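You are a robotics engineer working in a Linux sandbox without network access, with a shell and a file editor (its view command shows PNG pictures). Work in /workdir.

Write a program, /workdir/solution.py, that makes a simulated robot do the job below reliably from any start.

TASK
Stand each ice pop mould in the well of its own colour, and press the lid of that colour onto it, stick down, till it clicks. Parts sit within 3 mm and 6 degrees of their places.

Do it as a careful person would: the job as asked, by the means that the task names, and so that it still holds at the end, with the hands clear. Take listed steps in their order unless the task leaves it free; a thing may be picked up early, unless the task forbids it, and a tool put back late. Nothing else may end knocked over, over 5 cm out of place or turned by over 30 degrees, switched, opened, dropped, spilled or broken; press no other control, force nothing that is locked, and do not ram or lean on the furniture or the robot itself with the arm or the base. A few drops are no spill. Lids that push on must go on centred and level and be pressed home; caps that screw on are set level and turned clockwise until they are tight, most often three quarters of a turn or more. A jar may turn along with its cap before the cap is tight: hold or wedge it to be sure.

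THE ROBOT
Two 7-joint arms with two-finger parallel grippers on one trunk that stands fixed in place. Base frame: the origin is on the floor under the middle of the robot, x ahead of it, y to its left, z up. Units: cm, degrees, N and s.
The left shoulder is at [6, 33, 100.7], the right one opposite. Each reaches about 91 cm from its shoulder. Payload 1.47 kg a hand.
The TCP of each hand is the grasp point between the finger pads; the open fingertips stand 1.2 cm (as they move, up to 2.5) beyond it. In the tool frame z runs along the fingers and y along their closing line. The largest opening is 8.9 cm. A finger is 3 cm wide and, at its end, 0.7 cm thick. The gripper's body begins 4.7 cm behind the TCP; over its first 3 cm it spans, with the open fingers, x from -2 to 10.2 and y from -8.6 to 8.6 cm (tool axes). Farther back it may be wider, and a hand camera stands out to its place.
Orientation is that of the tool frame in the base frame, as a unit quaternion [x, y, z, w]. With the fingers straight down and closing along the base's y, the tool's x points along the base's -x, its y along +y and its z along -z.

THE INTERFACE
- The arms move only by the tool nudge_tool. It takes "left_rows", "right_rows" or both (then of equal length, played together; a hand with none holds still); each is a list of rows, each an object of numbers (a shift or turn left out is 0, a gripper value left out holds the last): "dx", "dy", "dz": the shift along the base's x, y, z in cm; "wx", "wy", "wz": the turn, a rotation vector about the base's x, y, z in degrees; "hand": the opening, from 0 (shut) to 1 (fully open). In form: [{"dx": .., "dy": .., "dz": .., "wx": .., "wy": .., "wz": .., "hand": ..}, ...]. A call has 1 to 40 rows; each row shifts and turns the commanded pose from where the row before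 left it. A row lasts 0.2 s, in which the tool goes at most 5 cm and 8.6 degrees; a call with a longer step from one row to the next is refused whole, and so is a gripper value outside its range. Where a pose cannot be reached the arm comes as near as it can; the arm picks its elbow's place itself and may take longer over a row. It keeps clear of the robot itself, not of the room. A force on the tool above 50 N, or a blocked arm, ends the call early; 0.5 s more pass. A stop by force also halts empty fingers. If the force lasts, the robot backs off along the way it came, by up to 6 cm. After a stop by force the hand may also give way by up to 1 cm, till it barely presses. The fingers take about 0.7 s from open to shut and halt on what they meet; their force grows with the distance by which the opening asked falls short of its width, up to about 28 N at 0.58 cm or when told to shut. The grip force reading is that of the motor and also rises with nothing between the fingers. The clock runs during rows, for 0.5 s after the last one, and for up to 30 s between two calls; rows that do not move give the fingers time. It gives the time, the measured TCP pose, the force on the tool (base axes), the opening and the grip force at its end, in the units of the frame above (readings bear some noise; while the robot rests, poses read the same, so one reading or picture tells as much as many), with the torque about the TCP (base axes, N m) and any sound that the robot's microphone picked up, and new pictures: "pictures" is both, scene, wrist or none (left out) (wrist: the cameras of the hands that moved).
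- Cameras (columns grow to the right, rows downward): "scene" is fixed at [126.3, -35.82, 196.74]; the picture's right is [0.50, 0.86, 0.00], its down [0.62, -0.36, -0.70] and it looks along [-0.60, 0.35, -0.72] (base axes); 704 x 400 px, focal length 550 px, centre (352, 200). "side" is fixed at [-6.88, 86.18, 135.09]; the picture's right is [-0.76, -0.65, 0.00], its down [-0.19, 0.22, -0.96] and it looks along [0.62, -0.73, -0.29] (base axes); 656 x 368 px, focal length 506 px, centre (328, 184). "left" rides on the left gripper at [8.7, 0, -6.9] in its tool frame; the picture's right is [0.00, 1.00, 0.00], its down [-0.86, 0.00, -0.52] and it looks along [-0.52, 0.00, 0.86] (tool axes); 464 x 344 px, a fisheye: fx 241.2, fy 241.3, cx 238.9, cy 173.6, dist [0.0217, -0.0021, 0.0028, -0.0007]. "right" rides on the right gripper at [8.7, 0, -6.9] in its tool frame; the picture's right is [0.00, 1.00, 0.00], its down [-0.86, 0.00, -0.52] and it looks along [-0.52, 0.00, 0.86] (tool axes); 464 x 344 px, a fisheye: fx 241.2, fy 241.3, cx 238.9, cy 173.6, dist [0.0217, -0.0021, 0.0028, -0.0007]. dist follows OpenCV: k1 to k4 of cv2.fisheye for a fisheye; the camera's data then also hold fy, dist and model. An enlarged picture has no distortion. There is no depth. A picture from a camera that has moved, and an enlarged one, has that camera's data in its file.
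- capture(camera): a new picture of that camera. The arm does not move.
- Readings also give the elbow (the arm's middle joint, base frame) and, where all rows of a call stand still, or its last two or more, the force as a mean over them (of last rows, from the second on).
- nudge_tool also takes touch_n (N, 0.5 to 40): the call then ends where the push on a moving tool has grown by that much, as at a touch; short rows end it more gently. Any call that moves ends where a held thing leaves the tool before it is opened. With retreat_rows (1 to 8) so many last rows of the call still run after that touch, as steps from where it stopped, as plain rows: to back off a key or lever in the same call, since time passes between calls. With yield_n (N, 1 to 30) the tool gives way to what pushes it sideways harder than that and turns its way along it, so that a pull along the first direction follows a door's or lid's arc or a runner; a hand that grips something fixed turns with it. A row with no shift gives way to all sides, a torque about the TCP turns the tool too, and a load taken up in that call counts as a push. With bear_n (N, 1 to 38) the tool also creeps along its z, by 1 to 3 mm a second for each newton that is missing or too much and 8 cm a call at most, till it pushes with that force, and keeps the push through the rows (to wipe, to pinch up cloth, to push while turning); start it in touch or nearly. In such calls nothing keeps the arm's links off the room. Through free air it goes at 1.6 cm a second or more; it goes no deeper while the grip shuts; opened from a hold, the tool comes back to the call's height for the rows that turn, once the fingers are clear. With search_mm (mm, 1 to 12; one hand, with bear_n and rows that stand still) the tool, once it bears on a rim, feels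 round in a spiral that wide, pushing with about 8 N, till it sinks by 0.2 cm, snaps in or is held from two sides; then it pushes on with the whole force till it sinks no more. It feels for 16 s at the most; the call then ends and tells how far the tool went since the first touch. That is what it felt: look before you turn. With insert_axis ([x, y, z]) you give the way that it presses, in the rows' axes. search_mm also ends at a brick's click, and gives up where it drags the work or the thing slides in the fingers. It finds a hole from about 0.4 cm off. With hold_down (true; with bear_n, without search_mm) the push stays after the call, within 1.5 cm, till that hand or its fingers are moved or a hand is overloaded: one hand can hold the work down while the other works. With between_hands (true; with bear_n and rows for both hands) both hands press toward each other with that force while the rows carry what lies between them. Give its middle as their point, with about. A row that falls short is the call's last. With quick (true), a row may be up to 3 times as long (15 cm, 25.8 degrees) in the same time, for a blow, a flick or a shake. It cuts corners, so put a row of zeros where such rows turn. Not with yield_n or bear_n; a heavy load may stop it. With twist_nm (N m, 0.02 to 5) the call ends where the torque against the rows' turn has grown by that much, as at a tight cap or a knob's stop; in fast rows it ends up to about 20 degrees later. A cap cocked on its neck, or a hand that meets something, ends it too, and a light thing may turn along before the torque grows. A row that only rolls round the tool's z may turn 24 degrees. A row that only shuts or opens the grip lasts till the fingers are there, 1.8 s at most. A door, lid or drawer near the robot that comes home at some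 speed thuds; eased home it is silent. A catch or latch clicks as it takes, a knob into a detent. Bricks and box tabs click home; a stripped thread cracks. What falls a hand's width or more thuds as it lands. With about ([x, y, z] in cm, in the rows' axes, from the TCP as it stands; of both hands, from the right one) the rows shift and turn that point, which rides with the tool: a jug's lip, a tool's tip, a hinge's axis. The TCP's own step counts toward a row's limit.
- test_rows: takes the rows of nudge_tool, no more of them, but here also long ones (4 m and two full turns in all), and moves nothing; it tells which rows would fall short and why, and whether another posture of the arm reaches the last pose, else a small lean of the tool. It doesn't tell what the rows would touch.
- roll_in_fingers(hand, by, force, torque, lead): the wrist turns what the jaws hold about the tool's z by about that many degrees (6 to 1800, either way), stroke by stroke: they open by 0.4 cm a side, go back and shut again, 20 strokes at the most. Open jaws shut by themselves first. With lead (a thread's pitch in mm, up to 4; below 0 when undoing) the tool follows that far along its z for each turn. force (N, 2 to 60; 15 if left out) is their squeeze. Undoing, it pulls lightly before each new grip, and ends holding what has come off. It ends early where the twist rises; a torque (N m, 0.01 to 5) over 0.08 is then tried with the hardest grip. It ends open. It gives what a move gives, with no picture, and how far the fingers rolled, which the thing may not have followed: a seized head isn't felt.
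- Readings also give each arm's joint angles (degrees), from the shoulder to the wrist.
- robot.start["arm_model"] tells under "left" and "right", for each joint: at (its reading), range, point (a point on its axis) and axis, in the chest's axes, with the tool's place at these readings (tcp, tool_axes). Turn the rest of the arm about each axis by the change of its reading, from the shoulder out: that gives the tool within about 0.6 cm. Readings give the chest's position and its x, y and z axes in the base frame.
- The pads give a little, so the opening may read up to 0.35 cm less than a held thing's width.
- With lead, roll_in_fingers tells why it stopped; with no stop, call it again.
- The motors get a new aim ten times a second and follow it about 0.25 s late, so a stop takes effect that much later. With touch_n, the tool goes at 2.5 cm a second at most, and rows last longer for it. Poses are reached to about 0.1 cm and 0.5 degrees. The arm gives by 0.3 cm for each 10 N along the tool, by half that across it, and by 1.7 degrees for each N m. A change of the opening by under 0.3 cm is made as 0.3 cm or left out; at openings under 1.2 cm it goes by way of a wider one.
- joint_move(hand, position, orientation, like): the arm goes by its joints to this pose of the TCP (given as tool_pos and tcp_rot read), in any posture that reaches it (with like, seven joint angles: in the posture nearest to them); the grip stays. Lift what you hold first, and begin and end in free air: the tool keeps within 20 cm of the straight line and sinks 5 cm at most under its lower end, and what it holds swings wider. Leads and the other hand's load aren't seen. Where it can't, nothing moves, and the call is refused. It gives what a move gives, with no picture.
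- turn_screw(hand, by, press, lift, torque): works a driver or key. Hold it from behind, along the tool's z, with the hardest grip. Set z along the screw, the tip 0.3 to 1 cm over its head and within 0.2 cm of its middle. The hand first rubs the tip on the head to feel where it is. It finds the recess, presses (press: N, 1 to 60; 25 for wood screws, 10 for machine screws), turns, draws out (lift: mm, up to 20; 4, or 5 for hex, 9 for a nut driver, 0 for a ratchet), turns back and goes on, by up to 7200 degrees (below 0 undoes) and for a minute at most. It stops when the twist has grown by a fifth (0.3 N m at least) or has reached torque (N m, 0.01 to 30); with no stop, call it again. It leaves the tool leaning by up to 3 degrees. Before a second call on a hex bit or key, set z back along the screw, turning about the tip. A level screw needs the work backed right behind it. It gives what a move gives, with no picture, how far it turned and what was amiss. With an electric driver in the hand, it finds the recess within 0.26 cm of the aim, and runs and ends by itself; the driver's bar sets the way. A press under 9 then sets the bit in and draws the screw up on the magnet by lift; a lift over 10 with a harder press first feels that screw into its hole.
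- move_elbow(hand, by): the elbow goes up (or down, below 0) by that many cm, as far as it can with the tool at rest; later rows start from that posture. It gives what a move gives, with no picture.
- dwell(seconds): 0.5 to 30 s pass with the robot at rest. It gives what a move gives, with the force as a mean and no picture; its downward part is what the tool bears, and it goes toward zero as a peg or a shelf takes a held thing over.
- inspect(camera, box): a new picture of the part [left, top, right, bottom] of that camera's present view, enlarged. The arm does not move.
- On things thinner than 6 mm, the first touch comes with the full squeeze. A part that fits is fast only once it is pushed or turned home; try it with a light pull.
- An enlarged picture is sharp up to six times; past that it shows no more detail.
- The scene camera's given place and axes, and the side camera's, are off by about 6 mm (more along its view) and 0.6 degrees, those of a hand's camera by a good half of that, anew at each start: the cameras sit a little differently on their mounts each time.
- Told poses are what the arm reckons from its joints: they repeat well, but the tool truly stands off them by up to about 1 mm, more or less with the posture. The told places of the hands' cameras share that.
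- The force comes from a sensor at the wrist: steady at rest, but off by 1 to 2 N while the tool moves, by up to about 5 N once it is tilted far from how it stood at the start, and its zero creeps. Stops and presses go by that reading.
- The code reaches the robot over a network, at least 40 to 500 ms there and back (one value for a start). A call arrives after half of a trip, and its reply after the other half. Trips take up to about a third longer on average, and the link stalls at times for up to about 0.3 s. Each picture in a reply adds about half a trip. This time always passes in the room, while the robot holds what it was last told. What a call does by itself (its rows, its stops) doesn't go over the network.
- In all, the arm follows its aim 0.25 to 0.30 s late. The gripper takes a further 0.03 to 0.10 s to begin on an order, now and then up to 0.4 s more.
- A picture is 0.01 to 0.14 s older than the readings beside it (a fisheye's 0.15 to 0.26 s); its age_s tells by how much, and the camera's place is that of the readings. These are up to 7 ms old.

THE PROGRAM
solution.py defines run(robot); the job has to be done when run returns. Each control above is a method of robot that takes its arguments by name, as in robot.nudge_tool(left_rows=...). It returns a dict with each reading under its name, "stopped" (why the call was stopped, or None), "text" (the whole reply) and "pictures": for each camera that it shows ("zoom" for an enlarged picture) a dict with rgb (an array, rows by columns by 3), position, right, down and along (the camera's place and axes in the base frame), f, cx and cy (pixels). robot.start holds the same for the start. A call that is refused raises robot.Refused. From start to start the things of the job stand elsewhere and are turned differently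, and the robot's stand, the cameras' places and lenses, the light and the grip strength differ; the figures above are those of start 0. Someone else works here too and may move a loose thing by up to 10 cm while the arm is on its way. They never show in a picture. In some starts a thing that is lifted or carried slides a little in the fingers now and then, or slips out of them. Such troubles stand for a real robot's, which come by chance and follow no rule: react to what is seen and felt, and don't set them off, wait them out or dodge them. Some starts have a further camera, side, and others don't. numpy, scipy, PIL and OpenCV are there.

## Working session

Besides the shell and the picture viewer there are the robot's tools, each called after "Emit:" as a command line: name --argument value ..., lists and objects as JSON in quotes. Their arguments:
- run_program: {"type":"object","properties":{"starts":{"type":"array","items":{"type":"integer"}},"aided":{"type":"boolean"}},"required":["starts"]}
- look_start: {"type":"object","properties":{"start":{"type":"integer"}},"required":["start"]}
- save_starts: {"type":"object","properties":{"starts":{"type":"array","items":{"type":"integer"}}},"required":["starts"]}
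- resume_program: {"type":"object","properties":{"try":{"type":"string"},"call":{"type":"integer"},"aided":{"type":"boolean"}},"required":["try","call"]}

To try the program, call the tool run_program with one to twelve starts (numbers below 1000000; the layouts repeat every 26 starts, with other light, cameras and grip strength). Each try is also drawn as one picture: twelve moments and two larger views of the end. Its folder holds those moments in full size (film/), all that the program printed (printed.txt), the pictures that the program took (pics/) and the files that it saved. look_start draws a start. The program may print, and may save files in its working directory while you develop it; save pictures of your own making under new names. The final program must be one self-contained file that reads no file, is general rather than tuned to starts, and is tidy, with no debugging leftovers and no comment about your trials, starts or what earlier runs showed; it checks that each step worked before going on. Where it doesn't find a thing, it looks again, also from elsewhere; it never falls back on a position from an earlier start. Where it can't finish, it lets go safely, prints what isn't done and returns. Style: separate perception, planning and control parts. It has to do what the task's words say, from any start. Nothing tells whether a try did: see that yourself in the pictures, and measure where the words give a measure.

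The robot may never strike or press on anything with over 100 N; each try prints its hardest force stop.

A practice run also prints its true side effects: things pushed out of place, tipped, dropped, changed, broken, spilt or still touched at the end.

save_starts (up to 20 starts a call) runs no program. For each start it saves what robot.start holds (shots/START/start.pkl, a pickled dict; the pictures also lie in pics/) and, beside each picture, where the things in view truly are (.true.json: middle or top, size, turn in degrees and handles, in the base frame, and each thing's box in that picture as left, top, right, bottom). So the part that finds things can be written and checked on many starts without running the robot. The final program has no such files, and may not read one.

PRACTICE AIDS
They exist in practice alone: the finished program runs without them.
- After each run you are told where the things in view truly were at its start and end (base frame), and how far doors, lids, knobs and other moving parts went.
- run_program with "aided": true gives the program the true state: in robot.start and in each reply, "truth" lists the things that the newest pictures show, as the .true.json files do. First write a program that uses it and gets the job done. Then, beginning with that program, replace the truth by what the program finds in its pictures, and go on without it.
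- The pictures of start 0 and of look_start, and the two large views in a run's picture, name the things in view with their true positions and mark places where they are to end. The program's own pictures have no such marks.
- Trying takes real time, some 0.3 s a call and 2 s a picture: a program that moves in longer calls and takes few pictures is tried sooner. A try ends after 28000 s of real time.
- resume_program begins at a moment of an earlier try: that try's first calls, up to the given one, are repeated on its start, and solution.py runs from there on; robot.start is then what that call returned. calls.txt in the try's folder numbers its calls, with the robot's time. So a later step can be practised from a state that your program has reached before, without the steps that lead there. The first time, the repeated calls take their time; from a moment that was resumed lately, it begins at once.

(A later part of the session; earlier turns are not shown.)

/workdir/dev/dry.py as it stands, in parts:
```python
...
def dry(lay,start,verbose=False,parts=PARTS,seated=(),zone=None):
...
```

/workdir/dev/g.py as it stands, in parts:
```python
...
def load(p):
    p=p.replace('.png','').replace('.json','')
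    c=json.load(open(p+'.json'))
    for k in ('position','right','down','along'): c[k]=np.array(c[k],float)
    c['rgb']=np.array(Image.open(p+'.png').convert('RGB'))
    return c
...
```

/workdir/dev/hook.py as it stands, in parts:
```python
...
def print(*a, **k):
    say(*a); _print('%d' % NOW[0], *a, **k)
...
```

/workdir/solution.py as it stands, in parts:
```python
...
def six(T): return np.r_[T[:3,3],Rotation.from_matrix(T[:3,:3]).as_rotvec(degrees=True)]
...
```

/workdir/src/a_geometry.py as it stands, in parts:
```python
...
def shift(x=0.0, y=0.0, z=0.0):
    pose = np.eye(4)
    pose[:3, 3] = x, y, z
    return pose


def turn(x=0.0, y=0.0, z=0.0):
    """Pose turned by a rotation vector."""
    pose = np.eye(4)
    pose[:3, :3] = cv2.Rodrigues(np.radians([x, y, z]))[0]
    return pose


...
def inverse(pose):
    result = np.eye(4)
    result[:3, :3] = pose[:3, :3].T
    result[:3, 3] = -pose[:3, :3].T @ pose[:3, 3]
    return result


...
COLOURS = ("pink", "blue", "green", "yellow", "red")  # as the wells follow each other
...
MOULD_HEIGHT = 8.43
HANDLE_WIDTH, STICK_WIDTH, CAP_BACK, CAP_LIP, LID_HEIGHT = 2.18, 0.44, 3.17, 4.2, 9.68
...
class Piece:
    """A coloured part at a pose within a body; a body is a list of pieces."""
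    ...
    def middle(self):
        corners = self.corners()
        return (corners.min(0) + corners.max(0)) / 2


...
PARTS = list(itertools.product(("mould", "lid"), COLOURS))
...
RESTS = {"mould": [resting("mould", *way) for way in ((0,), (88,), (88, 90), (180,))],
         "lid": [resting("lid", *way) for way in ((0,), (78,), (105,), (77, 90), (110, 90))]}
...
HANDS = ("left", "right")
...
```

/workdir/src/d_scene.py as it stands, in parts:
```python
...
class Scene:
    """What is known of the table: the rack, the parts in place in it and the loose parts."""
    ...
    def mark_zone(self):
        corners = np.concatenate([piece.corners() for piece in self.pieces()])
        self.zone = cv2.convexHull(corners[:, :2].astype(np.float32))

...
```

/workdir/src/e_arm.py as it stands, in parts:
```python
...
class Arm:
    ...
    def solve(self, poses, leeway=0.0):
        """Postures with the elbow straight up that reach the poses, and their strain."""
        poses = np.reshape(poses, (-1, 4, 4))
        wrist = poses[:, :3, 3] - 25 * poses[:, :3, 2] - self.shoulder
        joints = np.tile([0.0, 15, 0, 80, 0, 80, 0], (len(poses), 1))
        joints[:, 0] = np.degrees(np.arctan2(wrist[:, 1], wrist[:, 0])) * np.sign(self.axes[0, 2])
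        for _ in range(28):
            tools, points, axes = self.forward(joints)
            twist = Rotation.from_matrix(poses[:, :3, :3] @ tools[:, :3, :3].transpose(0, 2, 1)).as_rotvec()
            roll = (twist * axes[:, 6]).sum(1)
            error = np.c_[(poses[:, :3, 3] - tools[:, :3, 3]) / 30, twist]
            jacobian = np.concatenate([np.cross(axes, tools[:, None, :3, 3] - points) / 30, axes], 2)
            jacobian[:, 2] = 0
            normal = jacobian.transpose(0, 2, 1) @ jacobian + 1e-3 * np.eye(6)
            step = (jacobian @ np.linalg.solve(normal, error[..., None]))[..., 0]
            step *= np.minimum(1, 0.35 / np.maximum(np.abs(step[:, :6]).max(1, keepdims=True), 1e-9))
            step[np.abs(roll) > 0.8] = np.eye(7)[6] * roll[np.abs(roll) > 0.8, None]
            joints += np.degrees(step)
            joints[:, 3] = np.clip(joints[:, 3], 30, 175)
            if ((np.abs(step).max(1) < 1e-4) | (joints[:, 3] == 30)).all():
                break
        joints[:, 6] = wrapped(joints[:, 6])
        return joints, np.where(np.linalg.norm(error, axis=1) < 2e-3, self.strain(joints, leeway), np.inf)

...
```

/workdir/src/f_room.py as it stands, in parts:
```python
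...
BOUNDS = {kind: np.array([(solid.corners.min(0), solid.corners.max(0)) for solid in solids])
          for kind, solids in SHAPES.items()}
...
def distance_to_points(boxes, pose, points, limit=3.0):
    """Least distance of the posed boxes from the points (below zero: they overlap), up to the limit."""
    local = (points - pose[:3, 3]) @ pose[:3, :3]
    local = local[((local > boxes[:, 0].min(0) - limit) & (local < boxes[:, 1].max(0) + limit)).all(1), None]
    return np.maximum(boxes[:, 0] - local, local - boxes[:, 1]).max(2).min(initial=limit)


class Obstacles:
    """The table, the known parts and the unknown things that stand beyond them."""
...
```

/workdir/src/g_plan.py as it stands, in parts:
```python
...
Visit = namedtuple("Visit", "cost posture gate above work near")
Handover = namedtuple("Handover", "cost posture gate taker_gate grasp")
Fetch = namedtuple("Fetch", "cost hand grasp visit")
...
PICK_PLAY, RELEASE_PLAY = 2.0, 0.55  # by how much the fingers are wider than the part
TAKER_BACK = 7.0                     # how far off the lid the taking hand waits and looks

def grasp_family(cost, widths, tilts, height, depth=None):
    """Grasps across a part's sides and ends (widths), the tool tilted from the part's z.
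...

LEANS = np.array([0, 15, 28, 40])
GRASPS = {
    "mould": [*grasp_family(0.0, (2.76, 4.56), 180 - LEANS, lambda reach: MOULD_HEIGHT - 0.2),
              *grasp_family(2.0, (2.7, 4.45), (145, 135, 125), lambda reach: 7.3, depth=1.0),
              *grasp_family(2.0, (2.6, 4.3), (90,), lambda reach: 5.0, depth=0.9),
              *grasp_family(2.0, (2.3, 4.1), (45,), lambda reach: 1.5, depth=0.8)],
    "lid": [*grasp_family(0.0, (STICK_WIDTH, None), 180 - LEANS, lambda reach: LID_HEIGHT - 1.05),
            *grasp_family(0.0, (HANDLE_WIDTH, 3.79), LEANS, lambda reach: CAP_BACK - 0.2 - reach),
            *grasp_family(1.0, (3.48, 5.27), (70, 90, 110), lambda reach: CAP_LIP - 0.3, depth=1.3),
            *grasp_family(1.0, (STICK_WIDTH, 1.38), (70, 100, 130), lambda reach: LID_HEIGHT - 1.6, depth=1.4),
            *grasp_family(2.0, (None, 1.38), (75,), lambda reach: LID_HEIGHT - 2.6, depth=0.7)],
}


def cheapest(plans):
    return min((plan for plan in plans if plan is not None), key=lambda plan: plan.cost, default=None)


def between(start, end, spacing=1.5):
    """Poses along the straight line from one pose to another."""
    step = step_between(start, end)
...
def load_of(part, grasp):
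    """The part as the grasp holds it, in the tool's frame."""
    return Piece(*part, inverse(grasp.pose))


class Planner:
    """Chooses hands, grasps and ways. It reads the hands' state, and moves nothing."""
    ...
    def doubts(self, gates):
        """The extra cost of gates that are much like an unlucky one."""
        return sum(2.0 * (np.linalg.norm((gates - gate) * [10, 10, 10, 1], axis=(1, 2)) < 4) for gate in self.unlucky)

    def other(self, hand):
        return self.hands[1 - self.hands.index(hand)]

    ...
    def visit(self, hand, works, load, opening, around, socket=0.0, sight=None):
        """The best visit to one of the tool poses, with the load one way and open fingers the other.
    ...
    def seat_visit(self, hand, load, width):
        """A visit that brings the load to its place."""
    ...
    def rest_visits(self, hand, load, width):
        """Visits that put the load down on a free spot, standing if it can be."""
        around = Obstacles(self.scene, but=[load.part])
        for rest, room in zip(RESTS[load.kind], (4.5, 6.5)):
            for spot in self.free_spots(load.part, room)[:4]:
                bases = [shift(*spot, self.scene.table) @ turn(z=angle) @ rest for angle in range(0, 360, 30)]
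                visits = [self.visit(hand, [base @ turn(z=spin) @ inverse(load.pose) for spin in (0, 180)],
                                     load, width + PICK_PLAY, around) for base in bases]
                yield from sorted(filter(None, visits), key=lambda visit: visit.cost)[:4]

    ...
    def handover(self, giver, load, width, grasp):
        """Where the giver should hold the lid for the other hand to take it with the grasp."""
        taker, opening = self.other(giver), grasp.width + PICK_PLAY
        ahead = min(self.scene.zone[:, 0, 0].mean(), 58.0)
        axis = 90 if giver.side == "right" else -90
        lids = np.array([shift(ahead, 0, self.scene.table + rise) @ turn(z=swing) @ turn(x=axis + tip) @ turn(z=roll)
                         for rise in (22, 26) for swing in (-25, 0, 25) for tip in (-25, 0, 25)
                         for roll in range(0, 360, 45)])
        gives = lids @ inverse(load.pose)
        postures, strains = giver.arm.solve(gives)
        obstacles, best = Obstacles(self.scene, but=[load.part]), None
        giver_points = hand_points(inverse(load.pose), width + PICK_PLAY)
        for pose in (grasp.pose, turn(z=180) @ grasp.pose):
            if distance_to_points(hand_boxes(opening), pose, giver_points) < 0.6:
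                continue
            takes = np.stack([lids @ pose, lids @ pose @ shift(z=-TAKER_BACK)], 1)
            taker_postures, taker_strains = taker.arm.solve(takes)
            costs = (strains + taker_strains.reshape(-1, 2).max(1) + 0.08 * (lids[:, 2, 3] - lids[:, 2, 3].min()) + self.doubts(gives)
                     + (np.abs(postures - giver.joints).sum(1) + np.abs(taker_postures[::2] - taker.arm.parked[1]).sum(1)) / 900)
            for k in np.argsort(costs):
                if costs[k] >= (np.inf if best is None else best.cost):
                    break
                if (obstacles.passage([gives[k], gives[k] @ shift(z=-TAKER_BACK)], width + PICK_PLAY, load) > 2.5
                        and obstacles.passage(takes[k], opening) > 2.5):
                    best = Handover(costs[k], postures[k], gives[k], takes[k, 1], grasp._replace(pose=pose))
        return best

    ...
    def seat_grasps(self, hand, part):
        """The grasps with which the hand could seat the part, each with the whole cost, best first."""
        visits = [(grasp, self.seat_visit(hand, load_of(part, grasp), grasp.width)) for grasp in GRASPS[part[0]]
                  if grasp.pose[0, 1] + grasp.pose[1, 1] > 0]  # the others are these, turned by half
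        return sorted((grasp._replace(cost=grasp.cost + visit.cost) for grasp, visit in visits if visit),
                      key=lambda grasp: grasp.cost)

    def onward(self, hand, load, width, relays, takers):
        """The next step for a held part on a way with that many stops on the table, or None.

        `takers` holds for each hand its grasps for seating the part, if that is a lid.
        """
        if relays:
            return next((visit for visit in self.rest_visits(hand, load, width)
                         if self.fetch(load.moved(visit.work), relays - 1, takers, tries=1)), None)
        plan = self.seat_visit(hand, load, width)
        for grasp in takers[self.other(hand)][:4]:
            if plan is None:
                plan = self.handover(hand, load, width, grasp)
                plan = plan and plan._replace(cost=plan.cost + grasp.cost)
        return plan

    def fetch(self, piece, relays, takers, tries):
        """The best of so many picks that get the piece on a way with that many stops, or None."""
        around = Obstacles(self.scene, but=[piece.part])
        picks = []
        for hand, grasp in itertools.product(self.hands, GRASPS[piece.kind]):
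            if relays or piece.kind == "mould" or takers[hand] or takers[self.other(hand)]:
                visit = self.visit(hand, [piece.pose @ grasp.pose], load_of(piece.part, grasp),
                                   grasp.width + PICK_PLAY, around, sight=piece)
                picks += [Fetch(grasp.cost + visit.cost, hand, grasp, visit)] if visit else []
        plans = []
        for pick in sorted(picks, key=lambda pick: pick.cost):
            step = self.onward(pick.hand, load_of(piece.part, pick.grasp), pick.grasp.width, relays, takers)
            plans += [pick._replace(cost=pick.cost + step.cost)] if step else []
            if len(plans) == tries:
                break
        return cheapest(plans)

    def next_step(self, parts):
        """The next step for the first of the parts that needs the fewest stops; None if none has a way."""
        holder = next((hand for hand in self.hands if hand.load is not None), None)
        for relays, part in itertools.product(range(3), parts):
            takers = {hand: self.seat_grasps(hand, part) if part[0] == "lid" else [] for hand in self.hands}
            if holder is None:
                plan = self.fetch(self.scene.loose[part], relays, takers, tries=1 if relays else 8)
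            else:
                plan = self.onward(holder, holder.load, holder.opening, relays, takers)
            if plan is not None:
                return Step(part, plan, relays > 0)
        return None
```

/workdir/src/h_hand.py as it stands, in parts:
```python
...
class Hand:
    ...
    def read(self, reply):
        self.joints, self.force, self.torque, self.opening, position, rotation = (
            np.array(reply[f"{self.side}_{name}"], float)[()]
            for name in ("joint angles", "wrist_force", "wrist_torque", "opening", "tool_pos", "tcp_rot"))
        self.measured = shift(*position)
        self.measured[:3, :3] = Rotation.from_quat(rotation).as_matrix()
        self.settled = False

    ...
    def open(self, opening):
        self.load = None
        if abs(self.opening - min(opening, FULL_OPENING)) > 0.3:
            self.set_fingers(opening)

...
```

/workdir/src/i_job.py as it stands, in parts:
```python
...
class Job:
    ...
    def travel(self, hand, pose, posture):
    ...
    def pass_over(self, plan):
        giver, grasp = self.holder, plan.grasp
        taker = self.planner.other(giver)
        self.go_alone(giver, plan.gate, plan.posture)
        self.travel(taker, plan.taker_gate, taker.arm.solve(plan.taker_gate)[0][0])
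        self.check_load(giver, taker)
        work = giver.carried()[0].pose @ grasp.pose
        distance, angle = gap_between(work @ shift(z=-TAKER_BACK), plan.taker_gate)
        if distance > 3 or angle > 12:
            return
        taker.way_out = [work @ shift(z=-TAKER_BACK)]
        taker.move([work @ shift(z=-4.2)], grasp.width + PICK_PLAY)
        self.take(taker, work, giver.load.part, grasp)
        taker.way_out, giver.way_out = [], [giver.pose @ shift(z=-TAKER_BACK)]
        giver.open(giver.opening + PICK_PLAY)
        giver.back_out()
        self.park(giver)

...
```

```bash
cd /workdir; cat dev/h.py dev/hook.py dev/dry.py dev/show.py dev/build.sh; ls runs
```

```text
import glob,pickle,time,sys
exec(''.join(open(f).read() for f in sorted(glob.glob('/workdir/src/[a-z]_*.py'))))
from PIL import Image
np.set_printoptions(suppress=True,precision=2,linewidth=170)
def overlay(v,pieces,others=(),sc=1.5,reach=.1):
    im=cv2.resize(v.rgb,None,fx=sc,fy=sc,interpolation=cv2.INTER_CUBIC)
    for p in pieces:
        P,k,n=edge_points(v,p,list(pieces)+list(others))
        for q,kk in zip(v.project(P),k): cv2.circle(im,tuple(np.round((q+.5)*sc-.5).astype(int)),1,[(0,255,255),(255,255,255),(255,255,255),(0,255,0)][kk],-1)
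    return im
def sheet(ims,cols,out='/workdir/tmp/m.png'):
    h=max(i.shape[0] for i in ims);w=max(i.shape[1] for i in ims)
    W=np.zeros((h*((len(ims)+cols-1)//cols),w*cols,3),np.uint8)
    for k,i in enumerate(ims): W[(k//cols)*h:(k//cols)*h+i.shape[0],(k%cols)*w:(k%cols)*w+i.shape[1]]=i
    Image.fromarray(W).save(out)
def six(T): return np.r_[T[:3,3],Rotation.from_matrix(T[:3,:3]).as_rotvec(degrees=True)]
import json,os
def pic(run,call):
    f=sorted((f for f in glob.glob(f'/workdir/runs/{run}*/pics/*.png') if not os.path.basename(f).startswith('000_')),key=lambda f:int(os.path.basename(f).split('_')[0]))[call]
    d=json.load(open(f[:-3]+'json')); d['rgb']=np.array(Image.open(f).convert('RGB')); return d
def logof(run): return pickle.load(open(glob.glob(f'/workdir/runs/{run}*/log.pkl')[0],'rb'))
class Scr(Solid):
    def __init__(s,lo,up):
        Solid.__init__(s,(lo[:,0].max(),lo[:,1].max(),.05,lo[0,2]),(up[:,0].max(),up[:,1].max(),.05,up[0,2]))
def viewof(run,r):
    d=dict(r['meta']); d['rgb']=pic(run,r['call'])['rgb']
    return View(d,r['mount'],[(Scr(*so),p) for so,p in r['screens']])
def pcs(l): return [Piece(*x) for x in l]
PAL=np.array([(255,130,200),(40,80,255),(0,200,0),(255,255,0),(220,0,0),(120,90,60),(230,230,230),(0,0,0)],np.uint8)
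def matched(v,pieces,others=(),reach=.12,sc=2,gamma=.6):
    im=cv2.resize((255*(v.rgb/255)**gamma).astype(np.uint8),None,fx=sc,fy=sc,interpolation=cv2.INTER_CUBIC)
    px=lambda q: tuple(np.round((q+.5)*sc-.5).astype(int))
    for p in pieces:
        P,k,n=edge_points(v,p,list(pieces)+list(others))
        for q in v.project(P): cv2.circle(im,px(q),2,(255,0,0),-1)
        P,n,t,_=match_edges(v,p,list(pieces)+list(others),reach)
        for q,tt in zip(v.project(P),t): cv2.circle(im,px(q),2,(0,255,0),-1); cv2.line(im,px(q),px(tt),(255,255,0),1)
    return im


# ---- development hook (not part of the final program) ----
import pickle, sys, traceback
np.set_printoptions(suppress=True, precision=2, linewidth=200)
LOG = []
def six(T): return np.r_[T[:3,3],Rotation.from_matrix(T[:3,:3]).as_rotvec(degrees=True)]
NOW = [0.0, 0]; PICS = [-1]
OUT = open('log.txt', 'w'); _print = print
def say(*a): _print('%6.1f c%d' % tuple(NOW), *a, file=OUT, flush=True)
def print(*a, **k):
    say(*a); _print('%d' % NOW[0], *a, **k)
class Spy:
    def __init__(s, r): s.r = r; s.start = r.start; s.Refused = r.Refused
    def __getattr__(s, n):
        def f(**k):
            try: x = getattr(s.r, n)(**k)
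            except s.r.Refused as e: say('REFUSED', n, e); raise
            NOW[1] += 1; PICS[0] += n in ('capture', 'inspect')
            if 'time' in x: NOW[0] = x['time']
            ls = [l for l in x['text'].split('\n') if 'heard' in l]
            if ls or (x['stopped'] and 'as much as was asked' not in x['stopped']): say('  !', n, ls, x['stopped'])
            return x
        return f
_vi = View.__init__
def vi(s, picture, *a, **k):
    _vi(s, picture, *a, **k); s.call = PICS[0]; s.meta = {q: v for q, v in picture.items() if q != 'rgb'}
View.__init__ = vi
def vrec(v): return dict(call=v.call, meta=v.meta, mount=inverse(v.told) @ v.pose, screens=[((so.lower, so.upper), p) for so, p in v.screens])
def prec(ps): return [(p.kind, p.colour, p.pose) for p in ps]
_measure = measure; NM = [0]
def measure(*a, **k):
    NM[0] += 1; return _measure(*a, **k)
_refine = refine
def refine(view, body, pose, spread, others):
    NM[0] = 0; t = time.process_time(); r = _refine(view, body, pose, spread, others)
    by = sys._getframe(1).f_code.co_name
    LOG.append(dict(what='measure', by=by, views=[vrec(view)], body=prec(body), pose=pose, spread=spread, others=prec(others), result=r))
    say('   ', by, body[0].part, 'p%d' % view.call, six(inverse(pose) @ r[0]), '%.2f' % r[1], 'n%d cpu %.1f' % (NM[0], time.process_time() - t))
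    return r
_calibrate = calibrate
def calibrate(views, rack, others):
    r = _calibrate(views, rack, others)
    LOG.append(dict(what='calibrate', views=[vrec(v) for v in views], pose=rack, result=r))
    say('calibrate', six(r[0]), six(r[1]), '%.2f' % r[2], 'from', six(rack)); return r
_fp = Scene.find_parts
def fp(s, views, wanted):
    seated = set(s.seated); t = time.process_time(); r = _fp(s, views, wanted)
    LOG.append(dict(what='parts', views=[vrec(v) for v in views], rack=s.rack, seated=seated, wanted=wanted, loose=prec(s.loose.values())))
    say('parts: missing', r, 'seated', sorted(s.seated), 'cpu %.1f' % (time.process_time() - t))
    for p in s.loose.values(): say('      ', p.part, p.pose[:3, 3], 'axis', p.pose[:3, 2], 'yaw %.0f' % heading(p.pose))
    return r
Scene.find_parts = fp
_ns = Planner.next_step
def ns(s, parts):
    t = time.process_time(); step = _ns(s, parts)
    if not parts: return step
    part, plan, relay = step or (parts, None, False)
    d = ''
    if isinstance(plan, Fetch): d = (plan.hand.side, plan.grasp.width, plan.visit.work[:3, 3], plan.visit.work[:3, 0], plan.visit.work[:3, 2], plan.visit.gate[:3, 3], plan.visit.posture.round())
    if isinstance(plan, Visit): d = (plan.work[:3, 3], plan.work[:3, 0], plan.work[:3, 2], plan.gate[:3, 3], plan.posture.round())
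    if isinstance(plan, Handover): d = (plan.grasp.width, plan.grasp.pose[:3, 2], plan.gate[:3, 3], plan.gate[:3, 2], plan.posture.round())
    say('PLAN', part, type(plan).__name__, 'relay' * relay, plan and '%.2f' % plan.cost, *d, 'cpu %.1f' % (time.process_time() - t))
    return step
Planner.next_step = ns
def wrap(name, show):
    old = getattr(Hand, name)
    def new(s, *a, **k):
        r = old(s, *a, **k); show(s, r, *a); return r
    setattr(Hand, name, new)
wrap('feel', lambda s, r, t, *a: say('   feel left %.2f' % r, 'off', step_between(t, s.measured)))
wrap('grip', lambda s, r, l, w: say('   grip %.2f of %.2f' % (s.opening, w), s.force))
def on_set(s, r, t, p):
    f = sys._getframe(2).f_locals; lid = f['lid']; lip = apply(s.measured @ s.load.pose, [0, 0, CAP_LIP])
    at = apply(inverse(lid), lip) - [0, 0, CAP_LIP]; c = s.contact(lip, f['zero']) @ lid[:3, :2]
    LOG.append(dict(what='probe', side=s.side, part=s.load.part, lid=lid, work=f['work'], at=at, contact=c, F=s.force - f['zero'][0], t=NOW[0]))
    say('     probe', s.side, at * [1, 1, -1], 'c', c, 'F', s.force - f['zero'][0], 'open %.2f' % s.opening)
wrap('set_on', on_set)
_glide = Hand.glide
def glide(s, *a, **k):
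    r = _glide(s, *a, **k)
    if sys._getframe(1).f_code.co_name == 'press_till_click': say('     press', six(s.measured), 'F', s.force, 'open %.2f' % s.opening)
    return r
Hand.glide = glide
_travel = Hand.travel
def travel(s, stops):
    if len(stops) > 1: say('   via', len(stops) - 1)
    q = s.joints; r = _travel(s, stops)
    d = s.joints - stops[-1][1]
    if max(abs(d[0] + d[2]), abs(d[[1, 3, 4, 5, 6]]).max()) > 8: say('   POSTURE', s.side, q, s.joints, [x[1] for x in stops])
    return r
Hand.travel = travel
_run = run
def run(robot):
    try: _run(Spy(robot))
    except Exception: traceback.print_exc(file=sys.stdout)
    say('cpu', time.process_time())
    pickle.dump(LOG, open('log.pkl', 'wb'))
exec(open('/workdir/dev/h.py').read())
class FH:
    def __init__(s,start,side):
        s.side=side; s.arm=Arm(start,side); s.pose,s.joints=s.arm.parked; s.opening=4.; s.load=None
    def carried(s): return [] if s.load is None else [s.load.moved(s.pose)]
def lean(T): return round(np.degrees(np.arccos(np.clip(-T[2,2],-1,1))))
def dry(lay,start,verbose=False,parts=PARTS,seated=(),zone=None):
    sc=Scene(); sc.rack=lay['rack']; sc.loose={p:Piece(*p,lay[p]) for p in PARTS if p in lay}; sc.mark_zone()
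    if zone is not None: sc.zone=zone
    for p in seated: sc.seated.add(p); sc.loose.pop(p,None)
    H=[FH(start,s) for s in HANDS]; pl=Planner(sc,H); out=[]; ok=True
    def go(h,pose,q):
        if np.abs(q-h.joints).max()<1: return ''
        r=pl.route(h,pose,q); h.pose,h.joints=pose,q
        return '!NOROUTE' if r is None else '~'*(len(r)-1)
    def alone(h,pose,q): o=pl.other(h); return go(o,*o.arm.parked)+go(h,pose,q)
    for part in parts:
        if part not in sc.loose: continue
        txt=part[0][0]+part[1][0]+':'
        for n in range(10):
            _,plan,relay=pl.next_step([part]) or (0,None,0)
            hold=next((h for h in H if h.load),None)
            if plan is None:
                txt+=' !NONE'; ok=False
                for h in H: h.load=None
                break
            if isinstance(plan,Fetch):
                h=plan.hand; h.opening=plan.grasp.width+2; txt+=alone(h,plan.visit.gate,plan.visit.posture)
                txt+=' %s%s%d'%(h.side[0].upper(),'e' if plan.grasp.width>3.6 else 's',lean(plan.visit.work))
                h.load=load_of(part,plan.grasp); h.opening=plan.grasp.width; del sc.loose[part]
            elif isinstance(plan,Handover):
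                t=pl.other(hold); t.opening=plan.grasp.width+2
                txt+=alone(hold,plan.gate,plan.posture)+go(t,plan.taker_gate,t.arm.solve(plan.taker_gate)[0][0])+'>'
                t.pose=plan.taker_gate@shift(z=7); t.joints=t.arm.solve(t.pose)[0][0]; t.load=load_of(part,plan.grasp); t.opening=plan.grasp.width
                hold.load=None; hold.opening+=2; hold.pose=hold.pose@shift(z=-7); hold.joints=hold.arm.solve(hold.pose)[0][0]
                txt+=go(hold,*hold.arm.parked)+('e' if plan.grasp.width>3.6 else 's')
            else:
                txt+=alone(hold,plan.gate,plan.posture); piece=hold.load.moved(plan.work); hold.load=None
                txt+=' %s%d(%.1f)'%('RELAY' if relay else '',lean(plan.work),plan.cost)
                if relay: sc.loose[part]=piece
                else: sc.seated.add(part); break
        else: txt+=' !LOOP'; ok=False
        out.append(txt)
    return ok and not any('!' in t for t in out),out
if __name__=='__main__':
    L=pickle.load(open(sys.argv[1],'rb'))
    for i in map(int,sys.argv[2:]):
        t=time.time(); ok,out=dry(L[i],pickle.load(open(f'/workdir/shots/{i%20}/start.pkl','rb')))
        print(i,ok,'%.0fs'%(time.time()-t),L[i]['rack'][:2,3].round(),round(heading(L[i]['rack'])),' | '.join(out),flush=True)
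exec(open('/workdir/dev/h.py').read())
# show.py run pic... : fitted overlays of logged measures (or plain pictures)
run=sys.argv[1]; R={r['views'][0]['call']:r for r in logof(run) if r['what']=='measure'}
ims=[]
for k in map(int,sys.argv[2:]):
    if k in R:
        r=R[k]; v=viewof(run,r['views'][0]); ims.append(overlay(v,placed(pcs(r['body']),r['result'][0]),pcs(r['others']),sc=450/v.size[0]))
    else: ims.append(pic(run,k)['rgb'])
sheet(ims,min(4,len(ims)))
#!/bin/bash
# build.sh [extra files]: solution.py = src + extras
cd /workdir; cat src/[a-z]_*.py "$@" > solution.py; python -m py_compile solution.py && wc -l solution.py
002_start1
003_start0
004_start0
005_start0
006_start9
007_start0
008_start0
009_start0
010_start0
011_start0
012_start0
013_start0
013_start1
015_start1
016_start1
017_start2
017_start3
017_start4
017_start6
017_start7
017_start8
018_start0
018_start1
018_start10
018_start11
018_start12
018_start13
018_start14
018_start15
018_start2
018_start3
018_start4
018_start5
```

```bash
cd /workdir; python - <<'EOF'
import re
def sub(f,a,b,n=1):
    s=open(f).read(); assert s.count(a)>=1,(f,a); open(f,'w').write(s.replace(a,b) if n==0 else s.replace(a,b,n))
g='src/g_plan.py'
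sub(g,'''              *grasp_family(2.0, (2.7, 4.45), (145, 135, 125), lambda reach: 7.3, depth=1.0),
              *grasp_family(2.0, (2.6, 4.3), (90,), lambda reach: 5.0, depth=0.9),
              *grasp_family(2.0, (2.3, 4.1), (45,), lambda reach: 1.5, depth=0.8)],
''','''              *grasp_family(1.0, (2.3, 4.1), LEANS, lambda reach: 0.4),
              *grasp_family(0.5, (None, 4.25), (70, 90, 110), lambda reach: 3.2, depth=0.9),
              *grasp_family(1.0, (2.42, None), (70, 90, 110), lambda reach: 3.2, depth=1.7),
              *grasp_family(5.0, (2.7, 4.45), (135, 125), lambda reach: 7.3, depth=1.0)],
''')
sub(g,'Handover = namedtuple("Handover", "cost posture gate taker_gate grasp")','Handover = namedtuple("Handover", "cost posture gate taker_posture taker_gate grasp")')
sub(g,'TAKER_BACK = 7.0                     # how far off the lid the taking hand waits and looks','TAKER_BACK = 7.0                     # how far off the part the taking hand waits and looks')
sub(g,'for rest, room in zip(RESTS[load.kind], (4.5, 6.5)):','for rest, room in zip(RESTS[load.kind], (4.5, 6.5, 6.5)):')
sub(g,'should hold the lid for the other hand','should hold the part for the other hand')
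sub(g,'''        axis = 90 if giver.side == "right" else -90
        lids = np.array([shift(ahead, 0, self.scene.table + rise) @ turn(z=swing) @ turn(x=axis + tip) @ turn(z=roll)
                         for rise in (22, 26) for swing in (-25, 0, 25) for tip in (-25, 0, 25)
                         for roll in range(0, 360, 45)])
        gives = lids @ inverse(load.pose)
''','''        axis = 90 * np.sign(grasp.pose[2, 2] * taker.arm.shoulder[1])  # the taker's end points its way
        offers = np.array([shift(ahead, 0, self.scene.table + rise) @ turn(z=swing) @ turn(x=axis + tip) @ turn(z=roll)
                           for rise in (22, 26) for swing in (-25, 0, 25) for tip in (-25, 0, 25)
                           for roll in range(0, 360, 45)])
        gives = offers @ inverse(load.pose)
''')
sub(g,'takes = np.stack([lids @ pose, lids @ pose @ shift(z=-TAKER_BACK)], 1)','takes = np.stack([offers @ pose, offers @ pose @ shift(z=-TAKER_BACK)], 1)')
sub(g,'''            costs = (strains + taker_strains.reshape(-1, 2).max(1) + 0.08 * (lids[:, 2, 3] - lids[:, 2, 3].min()) + self.doubts(gives)
                     + (np.abs(postures - giver.joints).sum(1) + np.abs(taker_postures[::2] - taker.arm.parked[1]).sum(1)) / 900)
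''','''            waits = taker_postures[1::2]
            turns = np.abs(postures - giver.joints).sum(1) + np.abs(waits - taker.arm.parked[1]).sum(1)
            costs = (strains + taker_strains.reshape(-1, 2).max(1) + turns / 900 + self.doubts(gives)
                     + 0.08 * (offers[:, 2, 3] - offers[:, 2, 3].min()))
''')
sub(g,'best = Handover(costs[k], postures[k], gives[k], takes[k, 1], grasp._replace(pose=pose))','best = Handover(costs[k], postures[k], gives[k], waits[k], takes[k, 1], grasp._replace(pose=pose))')
sub(g,'its grasps for seating the part, if that is a lid.','its grasps for seating the part.')
sub(g,'if relays or piece.kind == "mould" or takers[hand] or takers[self.other(hand)]:','if relays or any(takers.values()):')
sub(g,'takers = {hand: self.seat_grasps(hand, part) if part[0] == "lid" else [] for hand in self.hands}','takers = {hand: self.seat_grasps(hand, part) for hand in self.hands}')
j='src/i_job.py'
sub(j,'self.travel(taker, plan.taker_gate, taker.arm.solve(plan.taker_gate)[0][0])','self.travel(taker, plan.taker_gate, plan.taker_posture)')
e='src/e_arm.py'
sub(e,'for _ in range(28):','for tries in range(28):')
sub(e,'if ((np.abs(step).max(1) < 1e-4) | (joints[:, 3] == 30)).all():','if ((np.abs(step).max(1) < 1e-4) | (joints[:, 3] == 30) & (tries > 12)).all():')
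sub('dev/dry.py','t.arm.solve(plan.taker_gate)[0][0]','plan.taker_posture')
EOF
cat > dev/mc.py <<'EOF'
# mc.py kind seed count : offline plans for parts that have fallen over
src=open('/workdir/dev/dry.py').read().split("if __name__")[0]; exec(src)
L=pickle.load(open('/workdir/tmp/layouts.pkl','rb'))
def case(kind,seed):
    rng=np.random.default_rng(seed); i=int(rng.integers(20)); lay=dict(L[i])
    sc=Scene(); sc.rack=lay['rack']; sc.loose={p:Piece(*p,lay[p]) for p in PARTS}; sc.mark_zone()
    part=(kind,COLOURS[rng.integers(5)])
    # all that can go first is in place
    seated=[p for p in PARTS if p!=part and not (kind=='mould' and p==('lid',part[1]))]
    for p in seated: sc.seated.add(p); del sc.loose[p]
    around=Obstacles(sc,but=[part])
    r=int(rng.choice(len(RESTS[kind]),p=[0,.65,.3,.05] if kind=='mould' else [0,.4,.3,.15,.15]))
    while True:
        a=rng.uniform(0,6.283); d=rng.uniform(3,12)
        pose=shift(lay[part][0,3]+d*np.cos(a),lay[part][1,3]+d*np.sin(a),sc.table)@turn(z=rng.uniform(0,360))@RESTS[kind][r]
        if distance_to_points(BOUNDS[kind],pose,around.points)>0 and pose[0,3]>36: break
    lay[part]=pose
    return i,lay,part,seated,sc.zone,r
if __name__=='__main__':
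    kind=sys.argv[1]; bad=0
    seeds=list(map(int,sys.argv[2].split(','))) if ',' in sys.argv[2] else range(int(sys.argv[2]),int(sys.argv[2])+int(sys.argv[3]))
    for seed in seeds:
        i,lay,part,seated,zone,r=case(kind,seed); t=time.time(); pose=lay[part]
        ok,out=dry(lay,pickle.load(open(f'/workdir/shots/{i%20}/start.pkl','rb')),parts=[part],seated=seated,zone=zone); bad+=not ok
        print(seed,i,'rest',r,Piece(*part,pose).middle()[:2].round(),'dir',round(np.degrees(np.arctan2(pose[1,2],pose[0,2]))),'%.0fs'%(time.time()-t),*out,flush=True)
    print('bad',bad)
EOF
export OMP_NUM_THREADS=1; (timeout 500 python dev/mc.py mould 0 40 > tmp/a.txt 2>&1 &) ; timeout 500 python dev/mc.py lid 0 40 > tmp/b.txt 2>&1; sleep 5; cat tmp/a.txt tmp/b.txt
```

```text
0 17 rest 1 [76. 18.] dir -157 22s my: Le18>e 0(0.1)
1 9 rest 3 [65. 43.] dir 22 28s mg: !NONE
2 16 rest 1 [60. -6.] dir 126 24s mb: Le18>!NOROUTEe~ 0(0.1)
3 16 rest 1 [ 62. -25.] dir -56 8s mp: Re33 55(0.3)
4 14 rest 1 [53.  8.] dir 129 16s mr: Le2>e 0(0.1)
5 13 rest 2 [46. 36.] dir -71 12s mr: Ls22>e 0(0.2)
6 8 rest 1 [60. 20.] dir -95 16s mg: Le22>e~ 15(0.8)
7 18 rest 2 [49. 32.] dir 18 19s my: Ls22>e~ 15(0.9)
8 14 rest 3 [51. 26.] dir -137 24s mb: Ls0~>e~ 0(0.2)
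9 8 rest 1 [48. 19.] dir 168 7s mr: Le22>e 0(0.2)
10 15 rest 1 [42.  9.] dir 95 16s mr: Re2>e 0(0.2)
0 17 rest 1 [ 59. -23.] dir -157 8s ly: Rs28~>s~ 28(1.0)
1 9 rest 4 [ 70. -15.] dir 22 5s lg: !NONE
2 16 rest 1 [ 45. -41.] dir 126 10s lb: Rs2>e 28(0.4)
3 16 rest 1 [ 56. -55.] dir -56 7s lp: Rs2>e 28(0.5)
4 14 rest 2 [ 62. -25.] dir 129 9s lr: Re35>s 0(0.6)
5 13 rest 3 [ 57. -18.] dir -71 8s lr: Rs49>s 15(0.6)
6 8 rest 1 [ 62. -27.] dir -95 5s lg: Rs2>s 15(0.7)
7 18 rest 4 [ 53. -20.] dir 18 6s ly: Ls55~ 15(0.7)
8 14 rest 4 [ 46. -27.] dir -137 15s lb: !NONE
9 8 rest 1 [ 65. -29.] dir 168 5s lr: Rs2>s~ 15(0.6)
10 15 rest 1 [ 55. -25.] dir 95 8s lr: Rs28~>s~ 15(0.4)
11 2 rest 2 [ 51. -19.] dir -37 4s lp: Re35~ 40(0.6)
12 12 rest 4 [ 63. -21.] dir 36 6s lb: Rs55 15(0.6)
13 17 rest 4 [ 73. -35.] dir -62 4s lr: Rs42 28(0.8)
14 3 rest 1 [ 61. -20.] dir 141 6s lr: Rs2>s~ 0(0.5)
15 18 rest 3 [ 51. -12.] dir 116 11s ly: Rs13>e~ 0(0.2)
16 10 rest 2 [ 69. -25.] dir 134 9s lg: Re35>s~ 15(0.5)
17 14 rest 1 [ 54. -20.] dir 130 27s lr: Re12 RELAY12(0.1) Ls2>s 0(0.6)
18 17 rest 3 [ 64. -27.] dir -101 9s lb: Rs49>s 15(0.7)
19 11 rest 4 [ 62. -37.] dir 22 4s lg: Rs55~ 15(0.7)
20 17 rest 2 [ 70. -26.] dir 57 6s lb: Re60 15(0.4)
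21 6 rest 2 [ 56. -26.] dir 137 9s ly: Re35~>s 15(0.4)
22 15 rest 1 [ 51. -21.] dir 75 8s lb: Rs2>e 15(0.3)
23 0 rest 2 [ 54. -14.] dir -12 8s ly: Le47~ 28(0.8)
24 7 rest 2 [ 51. -38.] dir 113 7s lb: Re60~ 15(0.2)
25 10 rest 1 [ 52. -26.] dir -89 5s lp: Rs28>s 28(0.7)
26 17 rest 1 [ 75. -33.] dir -157 8s lg: Rs28>s~~~ 28(0.6)
27 0 rest 1 [ 52. -13.] dir -18 10s ly: Rs2>s~ 0(0.5)
28 13 rest 4 [ 63. -21.] dir -72 9s lr: Rs40>e 15(0.7)
29 18 rest 2 [ 58. -29.] dir -43 5s lp: Re60 15(0.2)
30 2 rest 2 [ 70. -14.] dir -168 18s lb: Re15~ RELAY12(0.3) Rs32>s~ 28(0.7)
31 10 rest 1 [ 64. -22.] dir 154 7s lr: Rs2>s 0(0.6)
32 17 rest 2 [ 52. -27.] dir 157 9s lp: Le35>s 15(0.6)
33 17 rest 2 [ 71. -41.] dir 122 9s lg: Re35>s~~~ 28(0.6)
34 1 rest 4 [62.  1.] dir 84 7s lp: Rs55 15(0.5)
35 2 rest 2 [ 73. -24.] dir -55 4s lb: Re35~ 40(0.7)
36 7 rest 1 [ 59. -49.] dir 156 6s lp: Rs2>s~ 28(1.5)
37 3 rest 2 [75.  1.] dir 25 7s ly: Le35~ 40(0.5)
38 4 rest 1 [ 65. -34.] dir -114 9s lg: Rs2>s~ 0(0.6)
39 19 rest 2 [ 80. -21.] dir 119 4s lg: !NONE
bad 3
```

```bash
cd /workdir; sleep 100; tail -n +11 tmp/a.txt; pkill -f mc.py; export OMP_NUM_THREADS=1; timeout 200 python -m cProfile -s cumtime dev/mc.py mould 4 2 2>&1 | head -40
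```

```text
10 15 rest 1 [42.  9.] dir 95 16s mr: Re2>e 0(0.2)
4 14 rest 1 [53.  8.] dir 129 17s mr: Le2>e 0(0.1)
5 13 rest 2 [46. 36.] dir -71 13s mr: Ls22>e 0(0.2)
bad 0
         8363374 function calls (8348269 primitive calls) in 30.661 seconds

   Ordered by: cumulative time

   ncalls  tottime  percall  cumtime  percall filename:lineno(function)
    389/1    0.033    0.000   30.663   30.663 {built-in method builtins.exec}
        1    0.001    0.001   30.663   30.663 mc.py:1(<module>)
        2    0.000    0.000   30.231   15.115 <string>:7(dry)
        6    0.000    0.000   30.006    5.001 <string>:1269(next_step)
      984    0.088    0.000   27.133    0.028 <string>:1109(visit)
      600    0.010    0.000   25.183    0.042 <string>:1157(seat_visit)
       12    0.004    0.000   24.745    2.062 <string>:1230(seat_grasps)
    50954   10.027    0.000   22.005    0.000 <string>:907(distance_to_points)
     3418    0.075    0.000   16.975    0.005 <string>:931(hand_clearance)
   335765   12.022    0.000   12.022    0.000 {method 'reduce' of 'numpy.ufunc' objects}
   115455    0.052    0.000    7.579    0.000 {method 'max' of 'numpy.ndarray' objects}
   115455    0.028    0.000    7.527    0.000 _methods.py:41(_amax)
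     1742    0.012    0.000    6.967    0.004 <string>:946(passage)
    26475    0.030    0.000    5.566    0.000 {built-in method builtins.min}
     3386    0.009    0.000    5.401    0.002 <string>:936(load_clearance)
      408    0.788    0.002    5.382    0.013 <string>:837(solve)
    28709    0.054    0.000    5.379    0.000 <string>:937(<genexpr>)
        2    0.002    0.001    5.012    2.506 <string>:1252(fetch)
    55947    0.029    0.000    4.244    0.000 {method 'all' of 'numpy.ndarray' objects}
    72645    0.024    0.000    4.242    0.000 _methods.py:66(_all)
     5017    1.453    0.000    3.440    0.001 <string>:811(forward)
       24    0.000    0.000    3.090    0.129 <string>:1237(onward)
       44    0.035    0.001    2.635    0.060 <string>:1199(handover)
    43268    0.526    0.000    1.744    0.000 numeric.py:1556(cross)
   129804    0.299    0.000    1.094    0.000 numeric.py:1482(moveaxis)
     3352    0.058    0.000    1.046    0.000 <string>:1006(between)
       57    0.003    0.000    1.045    0.018 __init__.py:1(<module>)
   260218    0.423    0.000    0.668    0.000 numeric.py:1420(normalize_axis_tuple)
     3352    0.188    0.000    0.560    0.000 <string>:53(step_between)
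    48717    0.112    0.000    0.451    0.000 <string>:30(turn)
     8349    0.215    0.000    0.400    0.000 numeric.py:2373(isclose)
    481/6    0.002    0.000    0.384    0.064 <frozen importlib._bootstrap>:1349(_find_and_load)
```

```bash
cd /workdir; python - <<'EOF'
def sub(f,a,b,n=1):
    s=open(f).read(); assert s.count(a)>=1,(f,a); open(f,'w').write(s.replace(a,b) if n==0 else s.replace(a,b,n))
g='src/g_plan.py'
s=open(g).read()
a=s.index('LEANS = np.array'); b=s.index('def cheapest')
s=s[:a]+'''LEANS = np.array([0, 15, 28, 40])
# The grasps that suit the rack: a mould by its open end, a lid by its handle.
SEAT_GRASPS = {"mould": [*grasp_family(0.0, (2.76, 4.56), 180 - LEANS, lambda reach: MOULD_HEIGHT - 0.2)],
               "lid": [*grasp_family(0.0, (HANDLE_WIDTH, 3.79), LEANS, lambda reach: CAP_BACK - 0.2 - reach)]}
# Those, the grasps by the other end, and the grasps for a part that has fallen over.
GRASPS = {
    "mould": [*SEAT_GRASPS["mould"],
              *grasp_family(1.0, (2.3, 4.1), LEANS, lambda reach: 0.4),
              *grasp_family(0.5, (None, 4.25), (70, 90, 110), lambda reach: 3.2, depth=0.9),
              *grasp_family(1.0, (2.42, None), (70, 90, 110), lambda reach: 3.2, depth=1.7),
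              *grasp_family(5.0, (2.7, 4.45), (135, 125), lambda reach: 7.3, depth=1.0)],
    "lid": [*SEAT_GRASPS["lid"],
            *grasp_family(0.0, (STICK_WIDTH, None), 180 - LEANS, lambda reach: LID_HEIGHT - 1.05),
            *grasp_family(1.0, (3.48, 5.27), (70, 90, 110), lambda reach: CAP_LIP - 0.3, depth=1.3),
            *grasp_family(1.0, (STICK_WIDTH, 1.38), (70, 100, 130), lambda reach: LID_HEIGHT - 1.6, depth=1.4),
            *grasp_family(2.0, (None, 1.38), (75,), lambda reach: LID_HEIGHT - 2.6, depth=0.7)],
}


'''+s[b:]
open(g,'w').write(s)
sub(g,'''        visits = [(grasp, self.seat_visit(hand, load_of(part, grasp), grasp.width)) for grasp in GRASPS[part[0]]
                  if grasp.pose[0, 1] + grasp.pose[1, 1] > 0]  # the others are these, turned by half''',
'''        grasps = [grasp for grasp in SEAT_GRASPS[part[0]] if grasp.pose[:2, 1].sum() > 0]  # the rest are these, turned
        visits = [(grasp, self.seat_visit(hand, load_of(part, grasp), grasp.width)) for grasp in grasps]''')
EOF
cat > tmp/t.py <<'EOF'
src=open('/workdir/dev/mc.py').read().split("if __name__=='__main__':\n    kind")[0]; exec(src)
i,lay,part,seated,zone,r=case(sys.argv[1],int(sys.argv[2]))
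start=pickle.load(open(f'/workdir/shots/{i%20}/start.pkl','rb'))
sc=Scene(); sc.rack=lay['rack']; sc.loose={part:Piece(*part,lay[part])}; sc.zone=zone; sc.seated=set(seated)
H=[FH(start,s) for s in HANDS]; pl=Planner(sc,H)
print(i,part,r,six(lay[part]),six(sc.rack),zone[:,0].round().tolist())
takers={h:pl.seat_grasps(h,part) for h in H}
print([[(round(g.cost,2),g.width,g.pose[:3,2].round(2)) for g in t[:4]] for t in takers.values()])
piece=sc.loose[part]; around=Obstacles(sc,but=[part])
for h,g in itertools.product(H,GRASPS[part[0]]):
    v=pl.visit(h,[piece.pose@g.pose],load_of(part,g),g.width+PICK_PLAY,around,sight=piece)
    if v:
        o=pl.onward(h,load_of(part,g),g.width,0,takers)
        print(h.side,g.width,g.pose[:3,2].round(2),'%.2f'%v.cost,type(o).__name__,o and round(o.cost,2))
EOF
export OMP_NUM_THREADS=1; timeout 100 python tmp/t.py mould 1; timeout 100 python tmp/t.py mould 11
```

```text
9 ('mould', 'green') 3 [ 65.3   43.48  98.43 100.32 149.45   0.  ] [ 67.59  -1.62  90.     0.     0.   -16.93] [[73.0, 7.0], [73.0, 7.0], [68.0, 36.0], [68.0, 36.0], [68.0, 36.0], [68.0, 36.0], [68.0, 37.0], [67.0, 37.0], [67.0, 37.0], [59.0, 37.0], [58.0, 36.0], [58.0, 36.0], [58.0, 36.0], [56.0, 35.0], [56.0, 34.0], [56.0, 34.0], [54.0, 27.0], [50.0, -9.0], [50.0, -15.0], [50.0, -15.0], [50.0, -22.0], [50.0, -22.0], [52.0, -30.0], [52.0, -31.0], [52.0, -31.0], [54.0, -33.0], [54.0, -33.0], [54.0, -33.0], [55.0, -34.0], [55.0, -34.0], [56.0, -33.0], [56.0, -33.0], [56.0, -33.0], [65.0, -25.0], [65.0, -25.0], [65.0, -25.0], [73.0, 6.0]]
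[[], []]
left 2.3 [0. 0. 1.] 0.39 NoneType None
left 2.3 [-0.47  0.    0.88] 0.97 NoneType None
left 2.3 [0.64 0.   0.77] 2.43 NoneType None
left 2.3 [0.26 0.   0.97] 0.45 NoneType None
left 2.3 [-0.26  0.    0.97] 0.20 NoneType None
left 2.3 [-0.64  0.    0.77] 2.88 NoneType None
left 2.3 [0.47 0.   0.88] 1.26 NoneType None
left 4.1 [0. 0. 1.] 0.27 NoneType None
left 4.1 [0.   0.26 0.97] 0.05 NoneType None
left 4.1 [0.   0.47 0.88] 0.20 NoneType None
left 2.3 [0. 0. 1.] 0.35 NoneType None
left 2.3 [ 0.47 -0.    0.88] 1.94 NoneType None
left 2.3 [-0.64  0.    0.77] 0.16 NoneType None
left 2.3 [-0.26  0.    0.97] 0.18 NoneType None
left 2.3 [ 0.26 -0.    0.97] 0.39 NoneType None
left 2.3 [ 0.64 -0.    0.77] 3.53 NoneType None
left 2.3 [-0.47  0.    0.88] 0.15 NoneType None
left 4.1 [0.   0.47 0.88] 1.39 NoneType None
2 ('mould', 'pink') 1 [67.3  42.02 91.1  81.06 40.64 42.08] [ 63.95   4.48  90.     0.     0.   121.64] [[76.0, 41.0], [75.0, 42.0], [75.0, 42.0], [75.0, 42.0], [75.0, 42.0], [73.0, 43.0], [73.0, 43.0], [72.0, 43.0], [50.0, 40.0], [50.0, 40.0], [49.0, 40.0], [49.0, 40.0], [49.0, 39.0], [49.0, 39.0], [48.0, 39.0], [48.0, 39.0], [52.0, -17.0], [52.0, -18.0], [52.0, -18.0], [52.0, -19.0], [53.0, -19.0], [53.0, -19.0], [61.0, -21.0], [62.0, -21.0], [64.0, -21.0], [64.0, -21.0], [73.0, -19.0], [73.0, -19.0], [74.0, -19.0], [74.0, -19.0], [74.0, -18.0], [75.0, -18.0], [75.0, -18.0], [76.0, 41.0]]
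[[], []]
left 4.25 [-0. -1.  0.] 1.02 NoneType None
left 4.25 [-0.   -0.94  0.34] 0.22 NoneType None
left 4.25 [-0. -1.  0.] 0.59 NoneType None
left 4.25 [-0.   -0.94  0.34] 0.34 NoneType None
```

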